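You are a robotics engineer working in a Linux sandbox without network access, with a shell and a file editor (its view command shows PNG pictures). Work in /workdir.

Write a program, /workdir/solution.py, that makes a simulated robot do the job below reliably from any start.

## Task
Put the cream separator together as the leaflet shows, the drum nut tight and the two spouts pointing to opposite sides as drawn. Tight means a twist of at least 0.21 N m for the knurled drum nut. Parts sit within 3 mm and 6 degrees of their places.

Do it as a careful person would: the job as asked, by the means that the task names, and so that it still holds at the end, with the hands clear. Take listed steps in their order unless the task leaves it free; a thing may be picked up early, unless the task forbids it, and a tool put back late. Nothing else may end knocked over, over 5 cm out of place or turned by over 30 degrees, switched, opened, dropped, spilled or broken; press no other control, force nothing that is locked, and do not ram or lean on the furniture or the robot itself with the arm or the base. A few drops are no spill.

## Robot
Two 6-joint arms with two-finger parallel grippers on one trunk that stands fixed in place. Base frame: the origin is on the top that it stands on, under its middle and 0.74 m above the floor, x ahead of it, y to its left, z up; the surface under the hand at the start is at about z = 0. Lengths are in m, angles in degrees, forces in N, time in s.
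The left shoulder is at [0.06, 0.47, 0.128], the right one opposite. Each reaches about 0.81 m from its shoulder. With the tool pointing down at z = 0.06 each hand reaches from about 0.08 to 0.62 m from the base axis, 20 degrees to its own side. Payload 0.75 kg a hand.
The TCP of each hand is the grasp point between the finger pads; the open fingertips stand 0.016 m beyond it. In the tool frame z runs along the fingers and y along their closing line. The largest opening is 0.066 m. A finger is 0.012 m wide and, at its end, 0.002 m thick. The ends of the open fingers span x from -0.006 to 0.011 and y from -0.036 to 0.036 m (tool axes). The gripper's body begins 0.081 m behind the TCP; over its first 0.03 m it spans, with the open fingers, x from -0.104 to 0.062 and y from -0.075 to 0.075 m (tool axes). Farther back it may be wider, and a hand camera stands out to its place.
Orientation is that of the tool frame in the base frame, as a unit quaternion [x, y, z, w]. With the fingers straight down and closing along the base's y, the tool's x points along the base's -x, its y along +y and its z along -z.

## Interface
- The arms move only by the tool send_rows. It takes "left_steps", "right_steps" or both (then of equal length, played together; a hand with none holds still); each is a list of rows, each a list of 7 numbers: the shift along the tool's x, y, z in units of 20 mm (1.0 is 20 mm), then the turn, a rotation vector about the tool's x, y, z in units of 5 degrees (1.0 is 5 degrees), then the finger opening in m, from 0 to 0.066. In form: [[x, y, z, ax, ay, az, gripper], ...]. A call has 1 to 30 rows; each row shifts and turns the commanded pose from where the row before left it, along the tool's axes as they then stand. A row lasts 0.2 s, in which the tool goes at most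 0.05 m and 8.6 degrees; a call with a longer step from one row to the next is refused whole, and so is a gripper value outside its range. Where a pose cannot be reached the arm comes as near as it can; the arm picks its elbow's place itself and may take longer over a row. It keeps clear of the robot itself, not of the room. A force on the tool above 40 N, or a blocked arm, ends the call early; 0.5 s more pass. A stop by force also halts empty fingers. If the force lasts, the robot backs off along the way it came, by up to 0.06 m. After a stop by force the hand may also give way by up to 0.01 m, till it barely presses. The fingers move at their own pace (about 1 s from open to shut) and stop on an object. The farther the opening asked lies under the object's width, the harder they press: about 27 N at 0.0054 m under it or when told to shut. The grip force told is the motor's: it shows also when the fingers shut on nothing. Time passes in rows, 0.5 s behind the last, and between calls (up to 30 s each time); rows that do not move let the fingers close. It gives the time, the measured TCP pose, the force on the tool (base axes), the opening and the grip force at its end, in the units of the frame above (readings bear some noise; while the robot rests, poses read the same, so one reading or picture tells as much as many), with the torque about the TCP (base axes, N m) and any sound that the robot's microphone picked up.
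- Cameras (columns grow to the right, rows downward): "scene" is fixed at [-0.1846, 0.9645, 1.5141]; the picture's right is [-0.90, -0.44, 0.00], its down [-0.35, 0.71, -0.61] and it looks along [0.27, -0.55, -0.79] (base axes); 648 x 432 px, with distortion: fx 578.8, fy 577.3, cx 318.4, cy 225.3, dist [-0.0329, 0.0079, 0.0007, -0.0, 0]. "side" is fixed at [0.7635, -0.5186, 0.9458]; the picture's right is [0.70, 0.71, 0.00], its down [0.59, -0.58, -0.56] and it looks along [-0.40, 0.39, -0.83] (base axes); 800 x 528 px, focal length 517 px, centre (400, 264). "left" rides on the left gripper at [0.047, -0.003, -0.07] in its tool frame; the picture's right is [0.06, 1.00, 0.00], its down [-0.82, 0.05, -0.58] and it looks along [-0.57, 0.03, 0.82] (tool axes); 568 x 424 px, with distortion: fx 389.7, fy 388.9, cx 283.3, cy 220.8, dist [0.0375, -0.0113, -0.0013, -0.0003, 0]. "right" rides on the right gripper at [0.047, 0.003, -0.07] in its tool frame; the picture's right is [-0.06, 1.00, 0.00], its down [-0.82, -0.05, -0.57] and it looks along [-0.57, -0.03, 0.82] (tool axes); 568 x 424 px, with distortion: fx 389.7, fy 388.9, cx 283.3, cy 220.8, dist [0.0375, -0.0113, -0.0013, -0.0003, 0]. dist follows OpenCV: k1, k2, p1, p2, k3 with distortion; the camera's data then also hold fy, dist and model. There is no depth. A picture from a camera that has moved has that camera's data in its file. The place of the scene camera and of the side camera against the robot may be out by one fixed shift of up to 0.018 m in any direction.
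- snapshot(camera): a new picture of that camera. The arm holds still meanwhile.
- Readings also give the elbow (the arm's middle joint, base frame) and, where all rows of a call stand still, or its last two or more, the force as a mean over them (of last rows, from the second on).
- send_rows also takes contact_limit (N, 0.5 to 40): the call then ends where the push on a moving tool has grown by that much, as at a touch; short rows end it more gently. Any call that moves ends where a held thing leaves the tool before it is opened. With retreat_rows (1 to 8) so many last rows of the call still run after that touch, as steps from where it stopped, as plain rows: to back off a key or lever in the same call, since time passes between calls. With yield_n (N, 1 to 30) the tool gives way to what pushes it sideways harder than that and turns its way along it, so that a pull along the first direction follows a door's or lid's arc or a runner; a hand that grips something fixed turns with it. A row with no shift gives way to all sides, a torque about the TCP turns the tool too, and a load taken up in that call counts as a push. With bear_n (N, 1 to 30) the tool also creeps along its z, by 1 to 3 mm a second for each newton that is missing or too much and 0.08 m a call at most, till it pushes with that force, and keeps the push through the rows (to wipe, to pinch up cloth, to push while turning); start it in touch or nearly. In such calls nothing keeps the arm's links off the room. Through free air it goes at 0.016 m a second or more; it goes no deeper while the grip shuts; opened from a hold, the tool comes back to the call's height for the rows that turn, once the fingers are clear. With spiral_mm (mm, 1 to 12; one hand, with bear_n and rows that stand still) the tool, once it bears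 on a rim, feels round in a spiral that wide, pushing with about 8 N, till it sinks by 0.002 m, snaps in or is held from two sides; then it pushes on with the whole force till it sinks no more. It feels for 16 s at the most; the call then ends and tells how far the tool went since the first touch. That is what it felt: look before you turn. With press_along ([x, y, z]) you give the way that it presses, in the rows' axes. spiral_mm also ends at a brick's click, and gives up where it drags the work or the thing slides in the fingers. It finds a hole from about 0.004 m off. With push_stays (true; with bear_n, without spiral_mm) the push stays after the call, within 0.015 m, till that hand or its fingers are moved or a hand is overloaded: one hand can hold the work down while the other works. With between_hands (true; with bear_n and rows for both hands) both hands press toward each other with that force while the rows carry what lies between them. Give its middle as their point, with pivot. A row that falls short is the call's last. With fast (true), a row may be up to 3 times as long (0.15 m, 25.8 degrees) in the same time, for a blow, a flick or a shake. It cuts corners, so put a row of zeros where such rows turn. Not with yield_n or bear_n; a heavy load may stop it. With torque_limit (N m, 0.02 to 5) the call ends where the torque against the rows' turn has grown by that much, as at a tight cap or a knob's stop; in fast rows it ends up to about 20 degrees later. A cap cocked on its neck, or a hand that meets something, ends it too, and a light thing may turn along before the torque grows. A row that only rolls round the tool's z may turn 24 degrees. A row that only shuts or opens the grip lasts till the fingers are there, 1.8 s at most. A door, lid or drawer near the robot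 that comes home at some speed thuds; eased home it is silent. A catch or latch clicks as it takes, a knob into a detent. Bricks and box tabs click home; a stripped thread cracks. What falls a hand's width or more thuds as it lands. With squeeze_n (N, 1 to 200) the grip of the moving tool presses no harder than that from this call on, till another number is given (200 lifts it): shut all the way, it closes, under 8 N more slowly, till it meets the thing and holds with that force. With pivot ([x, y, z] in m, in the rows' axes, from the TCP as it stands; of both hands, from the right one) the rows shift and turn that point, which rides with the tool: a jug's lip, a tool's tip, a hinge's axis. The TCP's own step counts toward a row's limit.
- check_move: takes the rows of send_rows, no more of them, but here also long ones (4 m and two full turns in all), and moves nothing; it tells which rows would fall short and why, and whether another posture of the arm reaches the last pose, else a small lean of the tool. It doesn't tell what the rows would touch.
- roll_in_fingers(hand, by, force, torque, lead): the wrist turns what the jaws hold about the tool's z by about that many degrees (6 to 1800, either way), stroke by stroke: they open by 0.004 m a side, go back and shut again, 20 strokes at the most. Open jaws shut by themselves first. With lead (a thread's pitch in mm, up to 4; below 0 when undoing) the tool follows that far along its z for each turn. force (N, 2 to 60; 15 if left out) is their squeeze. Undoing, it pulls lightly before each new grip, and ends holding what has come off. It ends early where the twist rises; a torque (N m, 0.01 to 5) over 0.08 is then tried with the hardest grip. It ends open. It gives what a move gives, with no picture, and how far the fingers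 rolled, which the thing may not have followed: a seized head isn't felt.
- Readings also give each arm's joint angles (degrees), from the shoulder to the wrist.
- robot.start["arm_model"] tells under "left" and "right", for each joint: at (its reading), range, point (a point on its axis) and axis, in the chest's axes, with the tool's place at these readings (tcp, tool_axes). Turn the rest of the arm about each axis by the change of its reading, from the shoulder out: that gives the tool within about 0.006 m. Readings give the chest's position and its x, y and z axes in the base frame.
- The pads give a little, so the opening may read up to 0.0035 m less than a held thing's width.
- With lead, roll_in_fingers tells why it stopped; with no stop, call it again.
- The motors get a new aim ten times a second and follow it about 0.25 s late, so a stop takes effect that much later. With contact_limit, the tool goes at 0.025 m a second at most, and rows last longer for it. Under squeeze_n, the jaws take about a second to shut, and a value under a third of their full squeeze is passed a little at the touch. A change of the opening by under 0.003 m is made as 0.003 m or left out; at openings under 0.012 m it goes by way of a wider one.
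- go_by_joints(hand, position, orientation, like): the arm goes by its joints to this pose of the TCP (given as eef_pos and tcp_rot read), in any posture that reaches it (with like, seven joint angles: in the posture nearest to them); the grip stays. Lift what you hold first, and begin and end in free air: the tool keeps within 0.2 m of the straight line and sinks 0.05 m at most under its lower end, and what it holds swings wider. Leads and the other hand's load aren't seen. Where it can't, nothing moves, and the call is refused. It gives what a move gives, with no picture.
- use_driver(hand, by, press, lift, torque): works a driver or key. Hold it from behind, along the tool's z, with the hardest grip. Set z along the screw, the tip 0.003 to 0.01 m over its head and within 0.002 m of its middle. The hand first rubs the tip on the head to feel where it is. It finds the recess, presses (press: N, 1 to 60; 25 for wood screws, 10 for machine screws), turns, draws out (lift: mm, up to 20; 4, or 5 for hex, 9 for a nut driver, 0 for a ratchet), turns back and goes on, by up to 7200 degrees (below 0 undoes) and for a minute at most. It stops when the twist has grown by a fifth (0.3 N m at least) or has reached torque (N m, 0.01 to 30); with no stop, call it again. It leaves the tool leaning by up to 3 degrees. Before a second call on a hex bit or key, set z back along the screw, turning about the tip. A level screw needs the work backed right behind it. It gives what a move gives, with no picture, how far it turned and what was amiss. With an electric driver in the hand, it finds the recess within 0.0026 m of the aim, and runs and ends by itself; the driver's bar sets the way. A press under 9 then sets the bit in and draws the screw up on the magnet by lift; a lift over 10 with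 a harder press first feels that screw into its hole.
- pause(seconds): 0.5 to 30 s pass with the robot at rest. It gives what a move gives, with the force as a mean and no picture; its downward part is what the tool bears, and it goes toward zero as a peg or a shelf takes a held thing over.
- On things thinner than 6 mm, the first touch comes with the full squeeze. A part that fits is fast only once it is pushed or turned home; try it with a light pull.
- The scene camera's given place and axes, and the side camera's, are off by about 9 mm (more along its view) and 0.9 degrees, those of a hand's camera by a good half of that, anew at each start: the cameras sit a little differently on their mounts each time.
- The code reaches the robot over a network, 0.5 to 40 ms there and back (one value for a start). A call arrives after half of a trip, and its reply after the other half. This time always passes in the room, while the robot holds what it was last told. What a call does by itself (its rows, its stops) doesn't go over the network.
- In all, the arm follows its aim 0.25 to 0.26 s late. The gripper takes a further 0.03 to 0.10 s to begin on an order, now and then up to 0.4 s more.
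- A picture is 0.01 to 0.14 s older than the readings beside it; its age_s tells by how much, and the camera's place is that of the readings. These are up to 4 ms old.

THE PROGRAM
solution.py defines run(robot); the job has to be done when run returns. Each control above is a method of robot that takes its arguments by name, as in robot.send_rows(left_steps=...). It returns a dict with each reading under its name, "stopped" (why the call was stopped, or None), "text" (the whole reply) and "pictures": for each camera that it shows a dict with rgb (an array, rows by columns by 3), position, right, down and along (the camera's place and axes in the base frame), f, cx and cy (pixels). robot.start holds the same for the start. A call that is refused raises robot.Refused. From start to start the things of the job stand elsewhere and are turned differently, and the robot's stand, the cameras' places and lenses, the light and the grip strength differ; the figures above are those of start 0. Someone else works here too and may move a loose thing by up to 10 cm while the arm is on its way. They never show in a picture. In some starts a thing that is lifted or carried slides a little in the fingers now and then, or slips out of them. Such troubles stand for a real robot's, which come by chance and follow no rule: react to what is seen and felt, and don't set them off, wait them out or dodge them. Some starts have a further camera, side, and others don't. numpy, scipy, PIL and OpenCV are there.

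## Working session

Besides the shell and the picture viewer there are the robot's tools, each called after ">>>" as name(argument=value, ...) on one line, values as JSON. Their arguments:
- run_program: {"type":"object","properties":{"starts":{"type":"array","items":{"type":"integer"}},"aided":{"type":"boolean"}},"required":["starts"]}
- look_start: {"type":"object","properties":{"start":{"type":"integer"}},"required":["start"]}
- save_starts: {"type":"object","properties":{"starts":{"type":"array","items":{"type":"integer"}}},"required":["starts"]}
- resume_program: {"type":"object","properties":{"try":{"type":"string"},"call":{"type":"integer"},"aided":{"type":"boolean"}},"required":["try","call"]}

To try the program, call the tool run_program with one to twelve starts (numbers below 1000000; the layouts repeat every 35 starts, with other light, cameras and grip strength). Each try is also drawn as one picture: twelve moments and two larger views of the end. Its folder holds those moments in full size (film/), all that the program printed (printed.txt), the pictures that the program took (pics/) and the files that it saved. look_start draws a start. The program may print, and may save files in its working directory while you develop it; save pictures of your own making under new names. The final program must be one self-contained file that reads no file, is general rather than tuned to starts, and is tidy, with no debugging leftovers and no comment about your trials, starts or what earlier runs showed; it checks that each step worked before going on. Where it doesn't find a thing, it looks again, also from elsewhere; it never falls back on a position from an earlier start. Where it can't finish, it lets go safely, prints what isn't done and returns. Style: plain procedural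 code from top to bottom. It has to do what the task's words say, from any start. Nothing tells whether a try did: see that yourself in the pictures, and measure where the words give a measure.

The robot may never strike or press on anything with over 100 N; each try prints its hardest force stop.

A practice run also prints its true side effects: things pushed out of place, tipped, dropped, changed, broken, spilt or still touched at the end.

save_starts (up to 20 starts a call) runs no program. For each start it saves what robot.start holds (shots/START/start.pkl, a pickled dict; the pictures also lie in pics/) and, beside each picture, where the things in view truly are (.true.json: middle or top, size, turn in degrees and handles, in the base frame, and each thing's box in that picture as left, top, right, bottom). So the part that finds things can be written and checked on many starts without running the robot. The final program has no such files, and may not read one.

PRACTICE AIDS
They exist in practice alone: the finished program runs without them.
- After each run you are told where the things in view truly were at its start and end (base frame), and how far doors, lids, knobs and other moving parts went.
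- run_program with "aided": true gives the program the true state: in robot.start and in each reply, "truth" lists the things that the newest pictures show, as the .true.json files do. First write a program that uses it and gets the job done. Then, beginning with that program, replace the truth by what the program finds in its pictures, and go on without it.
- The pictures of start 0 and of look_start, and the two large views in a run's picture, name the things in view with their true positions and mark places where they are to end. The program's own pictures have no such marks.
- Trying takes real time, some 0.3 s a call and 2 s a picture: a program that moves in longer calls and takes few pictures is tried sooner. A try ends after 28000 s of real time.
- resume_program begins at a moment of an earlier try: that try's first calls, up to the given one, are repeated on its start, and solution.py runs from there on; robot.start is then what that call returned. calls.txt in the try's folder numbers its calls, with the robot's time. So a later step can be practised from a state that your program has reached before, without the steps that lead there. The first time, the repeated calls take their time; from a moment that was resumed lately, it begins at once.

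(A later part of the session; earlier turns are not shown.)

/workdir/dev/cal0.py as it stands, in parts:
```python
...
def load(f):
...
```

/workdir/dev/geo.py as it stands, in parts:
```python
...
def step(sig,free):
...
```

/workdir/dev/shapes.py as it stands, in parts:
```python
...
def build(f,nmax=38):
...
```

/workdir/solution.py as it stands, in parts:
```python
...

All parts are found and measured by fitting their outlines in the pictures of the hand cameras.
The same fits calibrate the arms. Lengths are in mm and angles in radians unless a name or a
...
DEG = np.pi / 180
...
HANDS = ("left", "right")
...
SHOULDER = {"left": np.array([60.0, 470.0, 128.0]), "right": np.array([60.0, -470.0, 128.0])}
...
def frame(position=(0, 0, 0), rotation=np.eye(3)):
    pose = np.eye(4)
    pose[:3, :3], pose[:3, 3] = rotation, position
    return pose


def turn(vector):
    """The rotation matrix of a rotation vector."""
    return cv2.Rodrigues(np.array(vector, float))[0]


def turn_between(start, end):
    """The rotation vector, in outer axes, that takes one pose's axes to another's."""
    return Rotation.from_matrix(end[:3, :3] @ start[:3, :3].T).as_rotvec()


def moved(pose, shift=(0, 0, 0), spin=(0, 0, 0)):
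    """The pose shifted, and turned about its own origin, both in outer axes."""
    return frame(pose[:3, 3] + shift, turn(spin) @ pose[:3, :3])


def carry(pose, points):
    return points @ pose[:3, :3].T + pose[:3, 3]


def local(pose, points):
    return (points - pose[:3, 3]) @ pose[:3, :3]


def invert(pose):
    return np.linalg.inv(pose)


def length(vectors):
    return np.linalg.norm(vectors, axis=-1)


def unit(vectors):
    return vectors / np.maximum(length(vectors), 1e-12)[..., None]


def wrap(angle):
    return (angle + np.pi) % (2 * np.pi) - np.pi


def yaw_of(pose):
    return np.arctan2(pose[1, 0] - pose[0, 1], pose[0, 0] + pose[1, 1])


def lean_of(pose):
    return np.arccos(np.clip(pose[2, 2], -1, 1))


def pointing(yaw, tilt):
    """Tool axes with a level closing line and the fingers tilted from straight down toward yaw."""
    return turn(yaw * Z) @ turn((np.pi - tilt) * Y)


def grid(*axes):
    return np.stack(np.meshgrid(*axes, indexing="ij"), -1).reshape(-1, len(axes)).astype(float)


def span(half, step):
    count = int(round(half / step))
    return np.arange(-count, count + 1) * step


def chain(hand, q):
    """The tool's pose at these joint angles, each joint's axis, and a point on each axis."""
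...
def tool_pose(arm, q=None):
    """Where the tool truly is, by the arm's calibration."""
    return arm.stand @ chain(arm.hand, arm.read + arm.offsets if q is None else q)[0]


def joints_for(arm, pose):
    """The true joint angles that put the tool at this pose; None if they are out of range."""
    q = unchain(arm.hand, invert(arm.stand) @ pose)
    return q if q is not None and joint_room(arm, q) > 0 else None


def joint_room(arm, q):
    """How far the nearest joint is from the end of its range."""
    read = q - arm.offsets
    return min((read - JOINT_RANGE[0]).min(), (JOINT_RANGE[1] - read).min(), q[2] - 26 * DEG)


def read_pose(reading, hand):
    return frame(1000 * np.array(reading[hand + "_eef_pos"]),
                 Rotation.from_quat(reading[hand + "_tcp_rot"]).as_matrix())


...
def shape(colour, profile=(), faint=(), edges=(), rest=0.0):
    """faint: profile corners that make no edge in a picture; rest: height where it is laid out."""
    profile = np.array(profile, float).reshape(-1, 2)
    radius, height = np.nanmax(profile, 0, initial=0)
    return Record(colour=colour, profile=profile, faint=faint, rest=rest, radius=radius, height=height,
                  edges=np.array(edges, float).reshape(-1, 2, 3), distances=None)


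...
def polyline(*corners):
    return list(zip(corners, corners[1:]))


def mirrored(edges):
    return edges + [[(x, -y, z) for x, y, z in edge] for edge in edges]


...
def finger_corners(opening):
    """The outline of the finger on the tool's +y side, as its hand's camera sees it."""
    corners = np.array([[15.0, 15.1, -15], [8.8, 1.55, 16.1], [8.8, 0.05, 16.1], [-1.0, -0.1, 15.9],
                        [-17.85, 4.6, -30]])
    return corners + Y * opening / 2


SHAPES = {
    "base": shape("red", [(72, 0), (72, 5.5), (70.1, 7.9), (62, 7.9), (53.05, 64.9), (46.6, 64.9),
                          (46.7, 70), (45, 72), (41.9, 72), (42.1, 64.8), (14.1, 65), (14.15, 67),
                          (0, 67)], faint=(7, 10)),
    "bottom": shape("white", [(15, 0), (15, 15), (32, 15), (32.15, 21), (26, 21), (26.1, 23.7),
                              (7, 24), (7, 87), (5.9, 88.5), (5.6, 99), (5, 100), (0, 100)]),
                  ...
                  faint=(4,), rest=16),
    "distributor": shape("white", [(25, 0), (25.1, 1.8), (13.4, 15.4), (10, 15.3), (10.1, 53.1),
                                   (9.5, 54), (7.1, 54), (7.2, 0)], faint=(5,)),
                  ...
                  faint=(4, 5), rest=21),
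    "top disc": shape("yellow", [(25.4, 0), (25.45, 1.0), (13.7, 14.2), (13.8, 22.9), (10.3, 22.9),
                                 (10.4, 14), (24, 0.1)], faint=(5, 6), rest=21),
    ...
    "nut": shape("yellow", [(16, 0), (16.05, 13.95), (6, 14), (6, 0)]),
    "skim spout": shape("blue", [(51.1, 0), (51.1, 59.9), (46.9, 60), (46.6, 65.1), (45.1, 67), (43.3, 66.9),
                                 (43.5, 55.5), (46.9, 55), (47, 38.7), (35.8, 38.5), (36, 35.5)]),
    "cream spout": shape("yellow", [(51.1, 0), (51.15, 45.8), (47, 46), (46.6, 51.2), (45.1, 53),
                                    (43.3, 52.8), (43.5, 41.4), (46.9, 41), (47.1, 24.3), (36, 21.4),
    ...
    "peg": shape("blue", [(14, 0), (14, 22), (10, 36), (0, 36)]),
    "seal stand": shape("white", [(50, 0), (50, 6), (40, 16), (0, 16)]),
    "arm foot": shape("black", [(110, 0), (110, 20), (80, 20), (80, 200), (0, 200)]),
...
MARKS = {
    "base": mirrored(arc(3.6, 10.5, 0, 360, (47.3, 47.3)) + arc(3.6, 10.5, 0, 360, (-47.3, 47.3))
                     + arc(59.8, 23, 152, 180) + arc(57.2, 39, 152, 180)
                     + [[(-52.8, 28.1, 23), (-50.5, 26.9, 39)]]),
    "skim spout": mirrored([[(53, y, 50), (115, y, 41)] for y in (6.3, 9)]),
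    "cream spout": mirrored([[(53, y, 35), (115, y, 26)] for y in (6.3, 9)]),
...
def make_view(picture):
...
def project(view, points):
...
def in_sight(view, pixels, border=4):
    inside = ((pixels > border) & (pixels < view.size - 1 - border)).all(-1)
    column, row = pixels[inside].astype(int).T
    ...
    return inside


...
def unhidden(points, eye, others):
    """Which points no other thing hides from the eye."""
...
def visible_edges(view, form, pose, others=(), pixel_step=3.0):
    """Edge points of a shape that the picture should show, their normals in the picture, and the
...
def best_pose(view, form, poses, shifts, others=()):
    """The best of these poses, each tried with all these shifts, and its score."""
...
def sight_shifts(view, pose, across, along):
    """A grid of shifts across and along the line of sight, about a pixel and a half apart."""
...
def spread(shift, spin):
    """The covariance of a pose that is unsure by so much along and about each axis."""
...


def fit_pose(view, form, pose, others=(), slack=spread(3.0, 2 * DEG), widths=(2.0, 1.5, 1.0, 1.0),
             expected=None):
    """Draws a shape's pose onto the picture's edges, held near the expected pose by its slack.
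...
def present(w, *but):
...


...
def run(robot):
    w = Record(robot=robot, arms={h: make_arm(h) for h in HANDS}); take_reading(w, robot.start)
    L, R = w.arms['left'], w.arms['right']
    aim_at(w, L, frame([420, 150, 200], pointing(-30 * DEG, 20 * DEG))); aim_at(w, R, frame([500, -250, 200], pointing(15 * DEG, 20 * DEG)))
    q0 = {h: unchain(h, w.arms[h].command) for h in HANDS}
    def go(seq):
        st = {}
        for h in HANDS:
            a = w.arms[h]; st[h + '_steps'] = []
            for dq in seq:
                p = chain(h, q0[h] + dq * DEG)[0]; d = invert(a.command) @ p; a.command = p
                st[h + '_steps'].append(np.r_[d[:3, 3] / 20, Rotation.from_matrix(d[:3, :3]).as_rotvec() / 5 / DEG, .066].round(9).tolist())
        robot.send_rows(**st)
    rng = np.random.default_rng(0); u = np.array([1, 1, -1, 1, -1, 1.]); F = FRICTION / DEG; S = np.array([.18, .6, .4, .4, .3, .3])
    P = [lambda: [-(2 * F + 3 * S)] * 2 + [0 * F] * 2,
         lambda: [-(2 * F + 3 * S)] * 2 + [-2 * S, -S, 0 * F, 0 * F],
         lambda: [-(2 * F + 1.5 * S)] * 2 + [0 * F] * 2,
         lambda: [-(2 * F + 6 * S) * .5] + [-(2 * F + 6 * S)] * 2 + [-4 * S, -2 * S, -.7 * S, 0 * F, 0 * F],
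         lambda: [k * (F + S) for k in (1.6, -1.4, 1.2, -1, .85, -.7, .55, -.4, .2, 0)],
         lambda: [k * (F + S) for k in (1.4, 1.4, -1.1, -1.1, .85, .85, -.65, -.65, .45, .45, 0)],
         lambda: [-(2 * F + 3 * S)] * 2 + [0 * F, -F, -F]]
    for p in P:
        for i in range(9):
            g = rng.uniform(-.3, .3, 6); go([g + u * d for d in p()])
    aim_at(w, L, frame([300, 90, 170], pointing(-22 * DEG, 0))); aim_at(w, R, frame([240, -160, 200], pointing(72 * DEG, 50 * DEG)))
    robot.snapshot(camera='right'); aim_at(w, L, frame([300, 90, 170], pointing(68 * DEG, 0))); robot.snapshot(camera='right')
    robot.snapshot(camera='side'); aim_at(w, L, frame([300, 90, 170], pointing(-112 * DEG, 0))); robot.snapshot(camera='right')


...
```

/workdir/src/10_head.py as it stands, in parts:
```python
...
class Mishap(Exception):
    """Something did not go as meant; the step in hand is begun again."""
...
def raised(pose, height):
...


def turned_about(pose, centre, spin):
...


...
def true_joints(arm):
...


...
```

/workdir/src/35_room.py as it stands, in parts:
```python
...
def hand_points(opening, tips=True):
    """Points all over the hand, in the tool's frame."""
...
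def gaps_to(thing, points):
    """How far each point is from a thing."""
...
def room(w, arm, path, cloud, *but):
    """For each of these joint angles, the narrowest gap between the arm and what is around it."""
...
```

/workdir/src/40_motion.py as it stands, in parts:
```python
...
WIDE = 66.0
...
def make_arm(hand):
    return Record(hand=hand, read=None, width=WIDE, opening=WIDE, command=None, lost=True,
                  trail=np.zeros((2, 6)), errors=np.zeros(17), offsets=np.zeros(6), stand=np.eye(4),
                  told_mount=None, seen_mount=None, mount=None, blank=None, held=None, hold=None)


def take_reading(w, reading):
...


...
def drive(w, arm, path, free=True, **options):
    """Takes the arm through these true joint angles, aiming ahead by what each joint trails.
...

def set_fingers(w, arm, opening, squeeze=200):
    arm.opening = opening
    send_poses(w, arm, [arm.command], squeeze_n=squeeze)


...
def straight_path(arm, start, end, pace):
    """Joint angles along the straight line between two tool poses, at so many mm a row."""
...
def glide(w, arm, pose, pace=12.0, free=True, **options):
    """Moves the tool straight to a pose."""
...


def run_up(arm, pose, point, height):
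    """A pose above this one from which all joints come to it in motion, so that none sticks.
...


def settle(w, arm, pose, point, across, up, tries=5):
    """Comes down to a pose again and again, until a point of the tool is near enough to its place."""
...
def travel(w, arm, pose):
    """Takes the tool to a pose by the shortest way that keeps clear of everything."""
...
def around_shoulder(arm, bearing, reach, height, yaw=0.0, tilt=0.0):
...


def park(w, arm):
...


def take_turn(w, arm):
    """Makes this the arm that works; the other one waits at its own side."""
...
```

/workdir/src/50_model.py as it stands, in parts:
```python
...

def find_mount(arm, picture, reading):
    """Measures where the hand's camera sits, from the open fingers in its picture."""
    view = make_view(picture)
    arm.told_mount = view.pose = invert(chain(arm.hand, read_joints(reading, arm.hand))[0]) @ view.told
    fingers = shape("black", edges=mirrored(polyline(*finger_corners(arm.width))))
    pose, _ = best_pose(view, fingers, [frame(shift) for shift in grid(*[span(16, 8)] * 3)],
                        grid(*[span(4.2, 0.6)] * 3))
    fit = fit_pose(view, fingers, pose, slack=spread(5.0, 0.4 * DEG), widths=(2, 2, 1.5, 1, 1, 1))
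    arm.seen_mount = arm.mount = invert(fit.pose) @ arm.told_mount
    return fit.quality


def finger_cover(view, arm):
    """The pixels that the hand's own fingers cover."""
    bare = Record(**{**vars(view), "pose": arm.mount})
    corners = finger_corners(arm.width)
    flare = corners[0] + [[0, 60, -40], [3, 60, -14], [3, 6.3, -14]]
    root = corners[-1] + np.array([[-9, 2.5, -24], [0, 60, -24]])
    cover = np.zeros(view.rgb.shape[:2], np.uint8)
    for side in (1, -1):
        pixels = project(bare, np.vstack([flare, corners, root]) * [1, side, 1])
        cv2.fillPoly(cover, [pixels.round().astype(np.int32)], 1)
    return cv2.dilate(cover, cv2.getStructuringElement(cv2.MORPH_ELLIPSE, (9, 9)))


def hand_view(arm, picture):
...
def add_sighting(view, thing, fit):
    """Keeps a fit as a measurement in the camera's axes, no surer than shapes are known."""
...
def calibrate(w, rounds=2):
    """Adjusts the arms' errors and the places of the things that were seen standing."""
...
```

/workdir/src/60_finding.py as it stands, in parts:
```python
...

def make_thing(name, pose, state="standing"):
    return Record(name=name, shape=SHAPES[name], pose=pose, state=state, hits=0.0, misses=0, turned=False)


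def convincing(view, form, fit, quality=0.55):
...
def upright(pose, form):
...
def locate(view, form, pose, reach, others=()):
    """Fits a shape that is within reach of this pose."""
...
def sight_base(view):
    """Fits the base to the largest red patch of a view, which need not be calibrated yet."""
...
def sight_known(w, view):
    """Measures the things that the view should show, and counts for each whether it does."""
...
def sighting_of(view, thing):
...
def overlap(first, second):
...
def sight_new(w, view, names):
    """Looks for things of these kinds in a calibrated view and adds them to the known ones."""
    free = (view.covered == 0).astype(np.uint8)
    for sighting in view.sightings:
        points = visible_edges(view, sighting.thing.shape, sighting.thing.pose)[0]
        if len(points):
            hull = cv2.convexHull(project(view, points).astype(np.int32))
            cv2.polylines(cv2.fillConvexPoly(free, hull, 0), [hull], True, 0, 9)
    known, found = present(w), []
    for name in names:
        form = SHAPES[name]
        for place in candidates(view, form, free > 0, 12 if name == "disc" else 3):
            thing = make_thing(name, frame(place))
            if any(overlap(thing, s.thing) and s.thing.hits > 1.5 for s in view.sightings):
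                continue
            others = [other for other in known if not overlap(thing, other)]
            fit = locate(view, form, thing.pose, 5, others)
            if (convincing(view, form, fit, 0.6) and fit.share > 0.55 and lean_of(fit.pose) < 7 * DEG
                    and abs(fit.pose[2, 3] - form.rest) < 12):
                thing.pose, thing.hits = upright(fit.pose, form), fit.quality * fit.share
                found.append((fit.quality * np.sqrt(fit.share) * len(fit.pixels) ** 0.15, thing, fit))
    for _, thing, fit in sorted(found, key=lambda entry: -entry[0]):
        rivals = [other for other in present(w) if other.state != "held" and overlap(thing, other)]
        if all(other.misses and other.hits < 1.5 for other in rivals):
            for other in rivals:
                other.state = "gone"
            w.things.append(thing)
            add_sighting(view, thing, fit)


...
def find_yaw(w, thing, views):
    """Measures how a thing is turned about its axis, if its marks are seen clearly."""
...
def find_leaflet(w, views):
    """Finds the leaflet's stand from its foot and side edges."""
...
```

```bash
cd /workdir; python - <<'EOF'
p='/workdir/src/50_model.py'; s=open(p).read()
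a=s.index('def find_mount'); b=s.index('def finger_cover')
s=s[:a]+'''def find_mount(arm, picture):
    """Measures where the hand's camera sits, from the open fingers in its picture."""
    view = make_view(picture)
    if arm.told_mount is None:
        arm.told_mount = invert(chain(arm.hand, arm.read)[0]) @ view.told
    view.pose = arm.told_mount
    fingers = shape("black", edges=mirrored(polyline(*finger_corners(arm.width))))
    pose, _ = best_pose(view, fingers, [frame(shift) for shift in grid(*[span(16, 8)] * 3)],
                        grid(*[span(4.2, 0.6)] * 3))
    fit = fit_pose(view, fingers, pose, slack=spread(5.0, 0.4 * DEG), widths=(2, 2, 1.5, 1, 1, 1))
    if fit.quality > arm.mount_quality:
        arm.seen_mount = arm.mount = invert(fit.pose) @ arm.told_mount
        arm.mount_quality = fit.quality
        arm.blank = Record(focal=view.focal, centre=view.centre, lens=view.lens, size=view.size,
                           covered=finger_cover(view, arm))


'''+s[b:]
open(p,'w').write(s)
p='/workdir/src/40_motion.py'; s=open(p).read()
s=s.replace('''told_mount=None, seen_mount=None, mount=None, blank=None, held=None, hold=None)''','''told_mount=None, seen_mount=None, mount=None, mount_quality=-1.0, blank=None,
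                  held=None, hold=None)''')
open(p,'w').write(s)
p='/workdir/src/60_finding.py'; s=open(p).read()
s=s.replace("if all(other.misses and other.hits < 1.5 for other in rivals):","if all(other.misses and (other.hits < 1.5 or other.name == thing.name) for other in rivals):")
open(p,'w').write(s)
EOF
cat > src/65_looking.py <<'EOF'


# ---------------------------------------------------------------------------------------------
# Looking around

CAMERA = np.array([47.0, 0.0, -70.0])                         # in the tool's frame
SIGHT = unit(np.array([-0.42, 0.0, 0.9]))                     # from the camera past the fingertips
CELLS = np.array([cell for cell in grid(np.arange(0, 750, 30), np.arange(-660, 601, 30), [25])
                  if 130 < min(length((cell - shoulder)[:2]) for shoulder in SHOULDER.values()) < 700])


def snapshot(w, arm):
    picture = w.robot.snapshot(camera=arm.hand)["pictures"][arm.hand]
    if arm.mount_quality < 0.9 and arm.width > WIDE - 1:
        find_mount(arm, picture)
    w.views.append(hand_view(arm, picture))
    return w.views[-1]


def forget_pictures(w):
    for view in w.views:
        view.rgb = view.image = view.directions = view.colours = view.covered = None


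def missing(w):
    """The kinds of things of which not all are known for sure."""
    names = [step.name for step in STEPS] + ["holder"]
    sure = [thing.name for thing in present(w)
            if thing.state != "standing" or (thing.hits > 1.2 and thing.misses < 2)]
    return [name for name in dict.fromkeys(names) if sure.count(name) < names.count(name)]


def weed(w):
    """Drops the things that were seen by mistake, or twice, or have turned up elsewhere."""
    standing = [thing for thing in present(w, w.base) if thing.state == "standing"]
    for thing in sorted(standing, key=lambda thing: thing.hits):
        kin = [other for other in present(w, thing) if other.name == thing.name]
        surplus = sum(other.hits > 1.2 and not other.misses for other in kin) >= max(
            sum(step.name == thing.name for step in STEPS), 1)
        if (thing.misses > 1.1 * thing.hits or (surplus and (thing.misses or thing.hits < 1.2))
                or any(other.state == "standing" and overlap(thing, other) for other in kin)):
            thing.state = "gone"


def study(w, view):
    """Measures all that a view shows, looks in it for what is missing, and calibrates the arm."""
    sight_known(w, view)
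    calibrate(w)
    weed(w)
    if missing(w):
        sight_new(w, view, missing(w))
        calibrate(w)
    return view


def looking_at(target, axes, distance):
    return frame(target - axes @ (CAMERA + distance * SIGHT), axes)


def bearing_of(arm, place):
    offset = place - SHOULDER[arm.hand]
    return np.arctan2(offset[1], offset[0])


def view_from(w, arm, pose):
    """The view that the open hand would have at this pose; None if it cannot get there."""
    q = joints_for(arm, pose)
    if q is None or joint_room(arm, q) < 3 * DEG or room(w, arm, [q], hand_points(WIDE))[0] < 18:
        return None
    return Record(**vars(arm.blank), pose=pose @ arm.mount, q=q, arm=arm, tool=pose)


def look_closely(w, arm, thing, yaw, tilt):
    """Takes a picture of a thing from close by, with the hand turned about like this if it can be."""
    form, best = thing.shape, (np.inf, None)
    target, near = carry(thing.pose, Z * form.height / 2), 125 + 1.2 * form.radius + 0.45 * form.height
    options = grid(span(180, 30) * DEG, np.arange(-12, 61, 12) * DEG, (0, 40, 100))
    costs = np.abs(options - [0, tilt, 0]) @ [1 / (30 * DEG), 1 / (16 * DEG), 1 / 40]
    for cost, (swing, lean, farther) in sorted(zip(costs, options), key=lambda entry: entry[0]):
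        if cost >= best[0]:
            break
        view = view_from(w, arm, looking_at(target, pointing(yaw + swing, lean), near + farther))
        if view:
            share = visible_edges(view, form, thing.pose, present(w, thing))[2]
            best = min(best, (cost + 12 * max(0.8 - share, 0), view.tool), key=lambda entry: entry[0])
    if best[1] is None:
        raise Mishap(f"the {thing.name} cannot be looked at")
    arm.opening = WIDE
    travel(w, arm, best[1])
    return snapshot(w, arm)


def coverage(w, view):
    """How well a view shows each cell of the table, from 0 to 0.9."""
    eye, shown = view.pose[:3, 3], local(view.pose, CELLS)[:, 2] > 0
    for offset in (22 * X, -22 * X, 22 * Y, -22 * Y):
        shown &= in_sight(view, project(view, CELLS + offset))
    shown[shown] = unhidden(CELLS[shown], eye, [thing for thing in present(w) if thing.shape.height > 50])
    return shown * np.clip((600 - length(CELLS - eye)) / 200, 0, 0.9)


def lookouts(w, arm):
    """Views of the table from all over an arm's reach."""
    inward, views = -np.sign(SHOULDER[arm.hand][1]), []
    for bearing, yaw in grid(np.arange(-45, 91, 15) * inward, (-45, 0, 45)) * DEG:
        for reach, height, tilt in ((190, 220, -22), (260, 250, -12), (350, 260, -8), (440, 240, -6),
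                                    (480, 230, 2), (360, 340, 0)):
            view = view_from(w, arm, around_shoulder(arm, bearing, reach, height, yaw, tilt * DEG))
            if view:
                view.shown = coverage(w, view)
                views.append(view)
    return views


def search(w, found, unseen, limit):
    """Looks over the table, first where most is unseen, until found() is true."""
    places = [view for arm in w.arms.values() for view in lookouts(w, arm)]

    def worth(place):
        way = np.abs(place.q - true_joints(place.arm)).max() / (40 * DEG)
        return place.shown @ unseen / (3 + way + 4 * (place.arm is not w.working))

    for _ in range(limit):
        if found() or not places:
            break
        place = places.pop(int(np.argmax([worth(place) for place in places])))
        arm = take_turn(w, place.arm)
        arm.opening = WIDE
        travel(w, arm, place.tool)
        unseen = unseen * (1 - coverage(w, study(w, snapshot(w, arm))))
        for thing in present(w):
            if thing.state == "standing" and thing.hits <= 1.2 and not thing.misses:
                unseen[length((CELLS - thing.pose[:3, 3])[:, :2]).argmin()] += 4


def find_base(w, arm):
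    """Looks at the base from three sides, which gives the arm its first calibration."""
    seen = []
    for shift in ((0, 0), (0, 0), (0, 140), (0, -140), (-140, 0), (100, 0)):
        for swing, tilt in ((0, 22), (48, 6), (-48, 6)):
            target = (w.base.pose[:3, 3] if w.base else np.array([410.0, 0, 0])) + [*shift, 40]
            axes = pointing(bearing_of(arm, target) + swing * DEG, tilt * DEG)
            place = view_from(w, arm, looking_at(target, axes, 255))
            if place is None or len(seen) >= 3:
                continue
            travel(w, take_turn(w, arm), place.tool)
            view = snapshot(w, arm)
            fit = sight_base(view)
            if fit:
                if w.base is None:
                    w.base = make_thing("base", upright(fit.pose, SHAPES["base"]), "seated")
                    w.things.append(w.base)
                add_sighting(view, w.base, fit)
                calibrate(w, 3)
                seen.append(view)
    if len(seen) < 2:
        raise Mishap(f"the {arm.hand} hand does not find the base")
    for view in seen:
        study(w, view)


def survey(w):
    """Calibrates both arms and finds the base, the leaflet and the parts."""
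    for arm in w.arms.values():
        travel(w, arm, around_shoulder(arm, arm.read[0], 260, 260))
        park(w, arm)
    for arm in w.arms.values():
        find_base(w, arm)
    unseen = np.prod([1 - coverage(w, view) for view in w.views], axis=0)
    search(w, lambda: not set(missing(w)) - {"holder"}, unseen, 24)
    for thing in present(w):
        if thing.name in MARKS:
            find_yaw(w, thing, [view for view in w.views if sighting_of(view, thing)])
    w.fixtures.append(find_leaflet(w, w.views))
    w.floor = 0.0
    forget_pictures(w)
EOF
cat > src/70_handling.py <<'EOF'


# ---------------------------------------------------------------------------------------------
# Handling the parts

def part(name, mate, seat, entry, tips, width, opening, squeeze, wall=0.0, drop=0.0, yaw=None):
    """A step of the leaflet. The part is centred on its mate and ends at the height seat; entry
    above that it begins to be guided, and drop above that it is let go. The fingertips take it
    at the height tips of the part: across its middle, or by its wall at this radius."""
    return Record(**locals())


STEPS = [
    part("bottom", "base", 67, 13, tips=74, width=14, opening=40, squeeze=25),
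    part("seal", "bottom", 88, 5, tips=-1, width=59.7, opening=66, squeeze=4, drop=2),
    part("distributor", "bottom", 91, 76, tips=44, width=20.2, opening=44, squeeze=20),
    *[part("disc", "distributor", 93 + 2.2 * k, 40 - 2.2 * k, tips=-3, width=51, opening=64, squeeze=9, drop=4.5)
      for k in range(8)],
    part("top disc", "distributor", 110.6, 23, tips=17, width=27.6, opening=46, squeeze=20),
    part("hood", "bottom", 92, 27, tips=56, width=36.2, opening=54, squeeze=25),
    part("nut", "hood", 154, 13, tips=6.5, width=32, opening=48, squeeze=20),
    part("skim spout", "base", 65, 7, tips=57.5, width=7.6, opening=24, squeeze=20, wall=47.3, yaw=90 * DEG),
    part("cream spout", "skim spout", 125, 7, tips=43.5, width=7.6, opening=24, squeeze=20, wall=47.3,
         yaw=-90 * DEG),
    part("chamber", "cream spout", 171, 7, tips=22, width=4.2, opening=22, squeeze=25, wall=49),
    part("float", "chamber", 183, 8, tips=15, width=16, opening=34, squeeze=15),
    part("bowl", "chamber", 201, 8, tips=48, width=3.7, opening=24, squeeze=200, wall=84.1),
    part("tap", "bowl", 205, 24, tips=69, width=22, opening=44, squeeze=15),
]
FINGER_TAPER = 5.7 * DEG


def mate_of(w, step):
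    return next(thing for thing in [w.base] + w.stack if thing.name == step.mate)


def seat_of(w, step, yaw, height=0.0):
    """The pose of a part at this height above its place."""
    return frame([*mate_of(w, step).pose[:2, 3], step.seat + height], turn(yaw * Z))


def hover_height(w, step):
    """How far above its place a part is clear of the machine."""
    reach = SHAPES[step.name].radius + 10
    top = max(thing.pose[2, 3] + z for thing in [w.base] + w.stack for r, z in thing.shape.profile if r < reach)
    return max(top - step.seat, step.entry) + 22


def grip_on(step, yaw, tilt, side):
    """The tool's pose in the frame of the part. On a wall the inner finger is laid flat."""
    axes = turn(-side * FINGER_TAPER * X) @ pointing(0, tilt)
    return frame(rotation=turn(yaw * Z)) @ frame([0, side * step.wall, step.tips] - axes @ TIPS, axes)


def rise_of(step):
    """From how far above the fingers come down on a part."""
    return min(SHAPES[step.name].height - step.tips, 22) + 9


def strain(arm, poses):
    """A cost for how near these poses are to the arm's limits."""
    path = [joints_for(arm, pose) for pose in poses]
    if any(q is None or joint_room(arm, q) < 4 * DEG for q in path):
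        return np.inf
    _, _, elbow, roll, bend, spin = np.array(path).T / DEG
    return np.max(np.maximum(52 - elbow, 0) ** 2 / 100 + np.maximum(28 - bend, 0) ** 2 / 100
                  + (roll / 70) ** 2 + (spin / 120) ** 2)


def crowding(w, arm, poses, opening, *but):
    """A cost for how near the hand comes to things at these poses."""
    gap = room(w, arm, [joints_for(arm, pose) for pose in poses], hand_points(opening, False), *but).min()
    return (16 / gap) ** 2 if gap > 4 else np.inf


def choose_grip(w, step, thing):
    """The hand and the grip that suit both taking a part and putting it in its place."""
    options, hover = [], hover_height(w, step)
    fixed = None if step.yaw is None else step.yaw + yaw_of(w.base.pose)
    sides = (-1, 1) if step.wall else (0,)
    for arm in w.arms.values():
        bearing = bearing_of(arm, w.base.pose[:3, 3])
        for tilt, side in grid(np.arange(0, 57, 7) * DEG, sides):
            yaws = bearing + span(70, 10) * DEG
            places = [Record(yaw=yaw, poses=[seat_of(w, step, 0, height) @ grip_on(step, yaw, tilt, side)
                                             for height in (0, hover)]) for yaw in yaws]
            picks = []
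            for yaw in (yaws - fixed if fixed is not None else span(180, 90 if thing.turned else 15) * DEG):
                grip = grip_on(step, yaw, tilt, side)
                picks.append(Record(yaw=yaw, grip=grip, poses=[raised(thing.pose @ grip, height)
                                                               for height in (0, rise_of(step))]))
            for end in picks + places:
                end.strain, end.crowding = strain(arm, end.poses), None
            for pick, place in (zip(picks, places) if fixed is not None
                                else [(pick, place) for pick in picks for place in places]):
                cost = pick.strain + place.strain + (tilt / (24 * DEG)) ** 2 + 0.5 * (arm is not w.working)
                options.append(Record(cost=cost, arm=arm, tilt=tilt, pick=pick, place=place))
    best = Record(cost=np.inf)
    for option in sorted(options, key=lambda option: option.cost):
        if option.cost >= best.cost:
            break
        pick, place = option.pick, option.place
        if pick.crowding is None:
            own = gaps_to(thing, carry(pick.poses[0], hand_points(step.opening, False))).min()
            pick.crowding = crowding(w, option.arm, pick.poses, step.opening, thing) if own > 1 else np.inf
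        if place.crowding is None:
            place.crowding = crowding(w, option.arm, place.poses, step.width + 8, thing)
        option.cost += pick.crowding + place.crowding
        best = min(best, option, key=lambda option: option.cost)
    if best.cost == np.inf:
        return None
    return Record(arm=best.arm, tilt=best.tilt, grip=best.pick.grip, pick_yaw=best.pick.yaw + yaw_of(thing.pose),
                  place_yaw=best.place.yaw, seat_yaw=best.place.yaw - best.pick.yaw, cost=best.cost)


def next_thing(w, step):
    """A part for this step and how to handle it. Searches for one if none is known."""
    def known():
        return [thing for thing in present(w) if thing.name == step.name and thing.state == "standing"]

    if not known():
        lost = [thing.pose[:3, 3] for thing in w.things if thing.name == step.name and thing.state == "gone"]
        unseen = 0.02 + sum(np.exp(-(length((CELLS - place)[:, :2]) / 130) ** 2) for place in lost[-1:])
        search(w, known, unseen * np.ones(len(CELLS)), 30)
    for thing in sorted(known(), key=lambda thing: (thing.misses, -min(thing.hits, 1.5), thing.pose[0, 3])):
        plan = choose_grip(w, step, thing)
        if plan:
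            return thing, plan
    raise Mishap(f"the {step.name} is out of reach" if known() else f"the {step.name} is not found")


def measure_anew(w, view, thing):
    """Studies a close view of a thing. Tells whether the thing is there."""
    sighting = sighting_of(study(w, view), thing)
    if sighting and sighting.trust < 0.3:
        former = make_thing(thing.name, thing.pose.copy(), "gone")
        for other in w.views[:-1]:
            if sighting_of(other, thing):
                sighting_of(other, thing).thing = former
        calibrate(w, 3)
    return sighting is not None


def pick_up(w, step):
    """Fetches a part for this step. Tells whether it is in the hand."""
    thing, plan = next_thing(w, step)
    arm, mate = take_turn(w, plan.arm), mate_of(w, step)
    if w.measured != (mate.name, arm.hand):
        measure_anew(w, look_closely(w, arm, mate, plan.place_yaw, plan.tilt), mate)
        w.measured = (mate.name, arm.hand)
    view = look_closely(w, arm, thing, plan.pick_yaw, plan.tilt)
    if not measure_anew(w, view, thing):
        thing.state = "gone"
        study(w, view)
        return False
    pose, arm.opening = thing.pose @ plan.grip, step.opening
    travel(w, arm, run_up(arm, pose, TIPS, rise_of(step)))
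    if glide(w, arm, pose, 5, contact_limit=16):
        raise Mishap(f"the fingers came down on the {step.name}")
    settle(w, arm, pose, TIPS, 1.2, 1.2, 3)
    hold = invert(tool_pose(arm)) @ thing.pose
    set_fingers(w, arm, 0, step.squeeze)
    if not step.width - 4.5 < arm.width < step.width + 5:
        raise Mishap(f"the fingers did not get the {step.name}")
    if thing.shape.rest:
        w.fixtures.append(make_thing("seal stand" if step.name == "seal" else "peg", frame([*thing.pose[:2, 3], 0])))
    thing.state = "gone"
    arm.held = make_thing(step.name, thing.pose.copy(), "held")
    arm.hold, w.plan = hold, plan
    w.things.append(arm.held)
    glide(w, arm, raised(pose, 28), 7)
    return True


def look_at_held(w, arm, step):
    """Measures how the part sits in the hand."""
    view, thing = snapshot(w, arm), arm.held
    tool = view.pose @ invert(arm.mount)
    swings = grid(span(6 if step.wall else 0, 6), span(20, 4), [0]) * DEG
    pose, _ = best_pose(view, thing.shape, [tool @ turned_about(arm.hold, TIPS, swing) for swing in swings],
                        sight_shifts(view, tool @ arm.hold, 4, 4))
    fit = locate(view, thing.shape, pose, 3)
    if not convincing(view, thing.shape, fit, 0.45):
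        raise Mishap(f"the {step.name} is not in the hand")
    hold = invert(tool) @ fit.pose
    arm.hold = moved(frame(hold[:3, 3], arm.hold[:3, :3]), spin=np.cross(arm.hold[:3, 2], hold[:3, 2]))
    thing.pose = fit.pose
    study(w, view)
    thing.pose = tool_pose(arm) @ arm.hold
    return fit


def holding_at(w, arm, step, height):
    """The tool's pose that has the held part upright at this height above its place."""
    return seat_of(w, step, w.plan.seat_yaw, height) @ invert(arm.hold)


def lower(w, arm, step, height):
    """Lowers the held part gently to this height above its place. Tells how far above it is then."""
    for _ in range(3):
        before = tool_pose(arm)
        above = carry(before, arm.hold[:3, 3])[2] - step.seat
        if not glide(w, arm, raised(before, height - above), 5, False, contact_limit=5):
            break
        if before[2, 3] - tool_pose(arm)[2, 3] < 1 or carry(tool_pose(arm), arm.hold[:3, 3])[2] < step.seat + 1.5:
            break
    return carry(tool_pose(arm), arm.hold[:3, 3])[2] - step.seat


def bring(w, arm, step):
    """Brings the held part to just above where it begins to be guided."""
    hover = hover_height(w, step)
    travel(w, arm, holding_at(w, arm, step, hover))
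    for _ in range(3):
        look_at_held(w, arm, step)
        if lean_of(arm.held.pose) < 2 * DEG:
            break
        travel(w, arm, holding_at(w, arm, step, hover))
    over, entry = holding_at(w, arm, step, hover - 3), holding_at(w, arm, step, step.entry + 3)
    start = run_up(arm, entry, arm.hold[:3, 3], 9)
    drive(w, arm, straight_path(arm, tool_pose(arm), over, 5) + straight_path(arm, over, start, 10)
          + straight_path(arm, start, entry, 3.5))
    settle(w, arm, entry, arm.hold[:3, 3], 0.5, 2.0)


def let_go(w, arm, step):
    """Opens the fingers and lifts them off the part."""
    thing, pose = arm.held, tool_pose(arm)
    thing.pose = pose @ arm.hold
    set_fingers(w, arm, min(step.width + (8 if step.wall else 14), WIDE))
    arm.held = None
    glide(w, arm, raised(pose, rise_of(step)), 7)
    return thing


def check_seat(w, arm, step, thing):
    """Looks at a part that was let go. Tells whether it sits in its place."""
    thing.pose = seat_of(w, step, w.plan.seat_yaw)
    view = look_closely(w, arm, thing, w.plan.place_yaw, w.plan.tilt)
    fit = locate(view, thing.shape, thing.pose, 8, present(w, thing))
    if not convincing(view, thing.shape, fit, 0.45):
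        return False
    thing.pose[:3, 3], thing.state = fit.pose[:3, 3], "seated"
    add_sighting(view, thing, fit)
    study(w, view)
    w.measured = (thing.name, arm.hand)
    return True


def do_step(w, step):
    while not (w.working.held or pick_up(w, step)):
        pass
    arm = w.working
    bring(w, arm, step)
    lower(w, arm, step, step.drop or -6)
    look_at_held(w, arm, step)
    thing = let_go(w, arm, step)
    if not check_seat(w, arm, step, thing):
        raise Mishap(f"the {step.name} does not sit in its place")
    w.stack.append(thing)
    forget_pictures(w)
EOF
cat > src/90_main.py <<'EOF'


# ---------------------------------------------------------------------------------------------
# The job

def wake(robot):
    fixtures = [make_thing("pole", frame())] + [make_thing("arm foot", frame(place * [1, 1, 0]))
                                                for place in SHOULDER.values()]
    w = Record(robot=robot, arms={hand: make_arm(hand) for hand in HANDS}, working=None, things=[], views=[],
               fixtures=fixtures, floor=100.0, base=None, stack=[], plan=None, measured=None)
    take_reading(w, robot.start)
    for hand, arm in w.arms.items():
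        arm.command = read_pose(robot.start, hand)
        find_mount(arm, robot.start["pictures"][hand])
    return w


def run(robot):
    w = wake(robot)
    survey(w)
    while len(w.stack) < len(STEPS):
        do_step(w, STEPS[len(w.stack)])
EOF
cat > dev/harness.py <<'EOF'


# ===== practice harness (not part of the final program) =====
import pickle as _pickle, time as _time, traceback as _tb, os as _os, json as _json
np.set_printoptions(precision=2, suppress=True, linewidth=220)
_CFG = globals().get('_CFG', {})
class _Stop(BaseException): pass
class _Logged:
    def __init__(s, robot, n=0):
        s._r = robot; s.start = robot.start; s.Refused = robot.Refused; s.n = n; s.t = robot.start.get('t', 0)
        s.log = [dict(n=n, name='start', args={}, r=s._strip(robot.start))]; s.last = robot.start
    def _strip(s, r):
        r = dict(r); r['pictures'] = {k: {a: b for a, b in v.items() if a != 'rgb'} for k, v in (r.get('pictures') or {}).items()}; return r
    def __getattr__(s, name):
        f = getattr(s._r, name)
        def call(**k):
            s.n += 1
            try: r = f(**k)
            except Exception as e:
                s.log.append(dict(n=s.n, name=name, args=k, r=None, err=str(e))); _note('REFUSED', name, str(e)[:200]); raise
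            s.t = r.get('t', s.t); s.log.append(dict(n=s.n, name=name, args=k, r=s._strip(r)))
            if 't' in r: s.last = r
            head = r.get('text', '').split('t: ')[0].strip()
            if r.get('stopped') or (head and name != 'snapshot'): _note('  reply', name, (head or r['stopped'])[:300])
            for line in r.get('text', '').split('\n'):
                if 'sound' in line.lower(): _note('  SOUND', line[:200])
            return r
        return call
    def save(s): _pickle.dump(s.log, open('log.pkl', 'wb'))
_R = None; _W = None
def _note(*a):
    open('notes.txt', 'a').write(f'{_R.n if _R else 0} {_R.t if _R else 0:.0f} ' + ' '.join(str(round(float(x), 2)) if isinstance(x, (float, np.floating)) else str(x) for x in a) + '\n')
def _wrap(name, after=None, before=None):
    if name not in globals(): return
    f = globals()[name]
    def g(*a, **k):
        b = before(*a, **k) if before else None
        r = f(*a, **k)
        if after: after(r, b, *a, **k)
        return r
    globals()[name] = g
def _pose(p): return f'{p[:3, 3]} lean {np.array([p[0, 2], p[1, 2]]) / DEG}'
def _overlay(w, view, extra=()):
    im = view.rgb[:, :, ::-1].copy()
    items = [(s.thing.shape, view.pose @ s.pose, f'{s.thing.name} {s.trust:.1f}', (0, 255, 0), s.thing) for s in view.sightings] + list(extra)
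    for form, pose, label, col, th in items:
        px = project(view, visible_edges(view, form, pose, present(w, th) if th is not None else ())[0])
        for u in (px + .5).astype(int): im[u[1], u[0]] = col
        if len(px): u = tuple(px.mean(0).astype(int).tolist()); cv2.putText(im, label, (u[0] - 30, u[1]), 0, .4, (0, 0, 0), 3); cv2.putText(im, label, (u[0] - 30, u[1]), 0, .4, (0, 255, 255), 1)
    _os.makedirs('ov', exist_ok=True); cv2.imwrite(f'ov/{view.n:04d}.jpg', im, [1, 88])
def _snap(view, b, w, arm):
    view.n = _R.n; _os.makedirs('vw', exist_ok=True); cv2.imwrite(f'vw/{view.n:04d}.png', view.rgb[:, :, ::-1]); _overlay(w, view)
def _study(r, b, w, view):
    _note('  view', view.n, view.arm.hand, 'play', view.play / DEG, ' '.join(f'{s.thing.name}:{s.trust:.2f}' + ('' if s.thing.state != 'seated' else str(((view.pose @ s.pose) - s.thing.pose)[:3, 3].round(1))) for s in view.sightings), 'missed', [t.name for t in present(w) if t.misses])
    a = view.arm; _overlay(w, view, [(a.held.shape, view.pose @ invert(a.mount) @ a.hold, 'held', (255, 0, 255), a.held)] if a.held else [])
def _held(fit, b, w, arm, step):
    _note('  held', 'q %.2f share %.2f' % (fit.quality, fit.share), 'change', (arm.hold - b)[:3, 3], turn_between(b, arm.hold) / DEG, 'rel seat', (arm.held.pose - seat_of(w, step, 0))[:3, 3], 'lean', arm.held.pose[:2, 2] / DEG, 'w', arm.width)
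def _settle(r, b, w, arm, pose, point, *a):
    _note('  settle', _R.n - b[0], 'first', b[1], 'end', carry(tool_pose(arm), point) - carry(pose, point), turn_between(pose, tool_pose(arm)) / DEG)
def _plan(p, b, w, step, thing):
    _note('PLAN', step.name, thing.pose[:3, 3].round(), p and (p.arm.hand, 'tilt', round(p.tilt / DEG), 'pick', round(wrap(p.pick_yaw) / DEG), 'place', round(p.place_yaw / DEG), 'cost', round(float(p.cost), 1)), 'cpu', _time.process_time() - b)
def _save(w, tag):
    d = Record(**{**vars(w), 'robot': None}); keep = [(v, dict(vars(v))) for v in w.views]; forget_pictures(w)
    _os.makedirs('ck', exist_ok=True); _pickle.dump((_R.n, d), open(f'ck/{_R.n:04d}_{tag}.pkl'.replace(' ', ''), 'wb'))
    for v, k in keep: vars(v).update(k)
    _note('CHECKPOINT', tag, 'cpu', round(_time.process_time())); _R.save()
    if tag == _CFG.get('stop'): raise _Stop
def _surveyed(r, b, w):
    _note('SURVEY', len(w.views), 'missing', missing(w), '|'.join(f'{t.name} {t.pose[:2, 3].round()} h{t.hits:.1f}' + (f' yaw {yaw_of(t.pose) / DEG:.0f}' if t.turned else '') for t in present(w)), 'leaflet', w.fixtures[-1].pose[:2, 3].round(), round(np.arctan2(-w.fixtures[-1].pose[0, 1], w.fixtures[-1].pose[1, 1]) / DEG))
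    _save(w, 'survey')
def _seat(ok, b, w, arm, step, thing):
    s = sighting_of(w.views[-1], thing)
    _note('SEAT', step.name, ok, s and _pose(moved(w.views[-1].pose @ s.pose, -w.base.pose[:3, 3])))
_wrap('snapshot', _snap); _wrap('study', _study); _wrap('survey', _surveyed); _wrap('check_seat', _seat)
_wrap('look_at_held', _held, lambda w, arm, step: arm.hold.copy())
_wrap('settle', _settle, lambda w, arm, pose, point, *a: (_R.n, carry(tool_pose(arm), point) - carry(pose, point)))
_wrap('choose_grip', _plan, lambda *a: _time.process_time())
_wrap('set_fingers', lambda r, b, w, arm, *a: _note('  fingers', a, 'width', arm.width, 'force', _R.last[arm.hand + '_grip_force']))
_wrap('lower', lambda r, b, w, arm, *a: _note('  lower', 'above', r, 'calls', _R.n - b, 'F', _R.last[arm.hand + '_force']), lambda *a: _R.n)
_wrap('pick_up', lambda r, b, w, step: r and _save(w, f'hold{len(w.stack)}'))
_wrap('do_step', lambda r, b, w, step: _save(w, f'done{len(w.stack)}'))
_wrap('bring', lambda r, b, w, arm, step: _CFG.get('stop') == f'entry{len(w.stack)}' and _save(w, f'entry{len(w.stack)}'))
_mishap_init = lambda s, *a: (_note('MISHAP', *a), Exception.__init__(s, *a))[1]
Mishap.__init__ = _mishap_init
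def _load(robot):
    n, w = _pickle.load(open(_CFG['resume'], 'rb')); w.robot = robot; robot.n = n
    for t in w.things + w.fixtures: t.shape = SHAPES[t.name]
    return w
def _woke(w, *a):
    global _W; _W = w
if _CFG.get('resume'): wake = _load; survey = lambda w: None
_wrap('wake', _woke)
_run = run
def run(robot):
    global _R
    _R = robot = _Logged(robot)
    try: globals().get('experiment', _run)(robot)
    except _Stop: pass
    except Exception: print(_tb.format_exc()[-700:]); _note(_tb.format_exc())
    finally:
        if _W is not None: _CFG['stop'] = None; _save(_W, 'end')
        print('calls', robot.n, 't', robot.t, 'cpu', round(_time.process_time()), 'steps', _W and len(_W.stack))
EOF
cat > dev/build.sh <<'EOF'
#!/bin/bash
# usage: dev/build.sh "dict(stop='done1', resume='...')" [extra.py]
cd /workdir; (cat src/*.py; echo; echo "_CFG = ${1:-dict()}"; cat $2 dev/harness.py) > solution.py; python -m py_compile solution.py
EOF
chmod +x dev/build.sh; dev/build.sh "dict(stop='entry0')"; python -m pyflakes solution.py 2>&1 | head
```

```text
python3.13: No module named pyflakes
```

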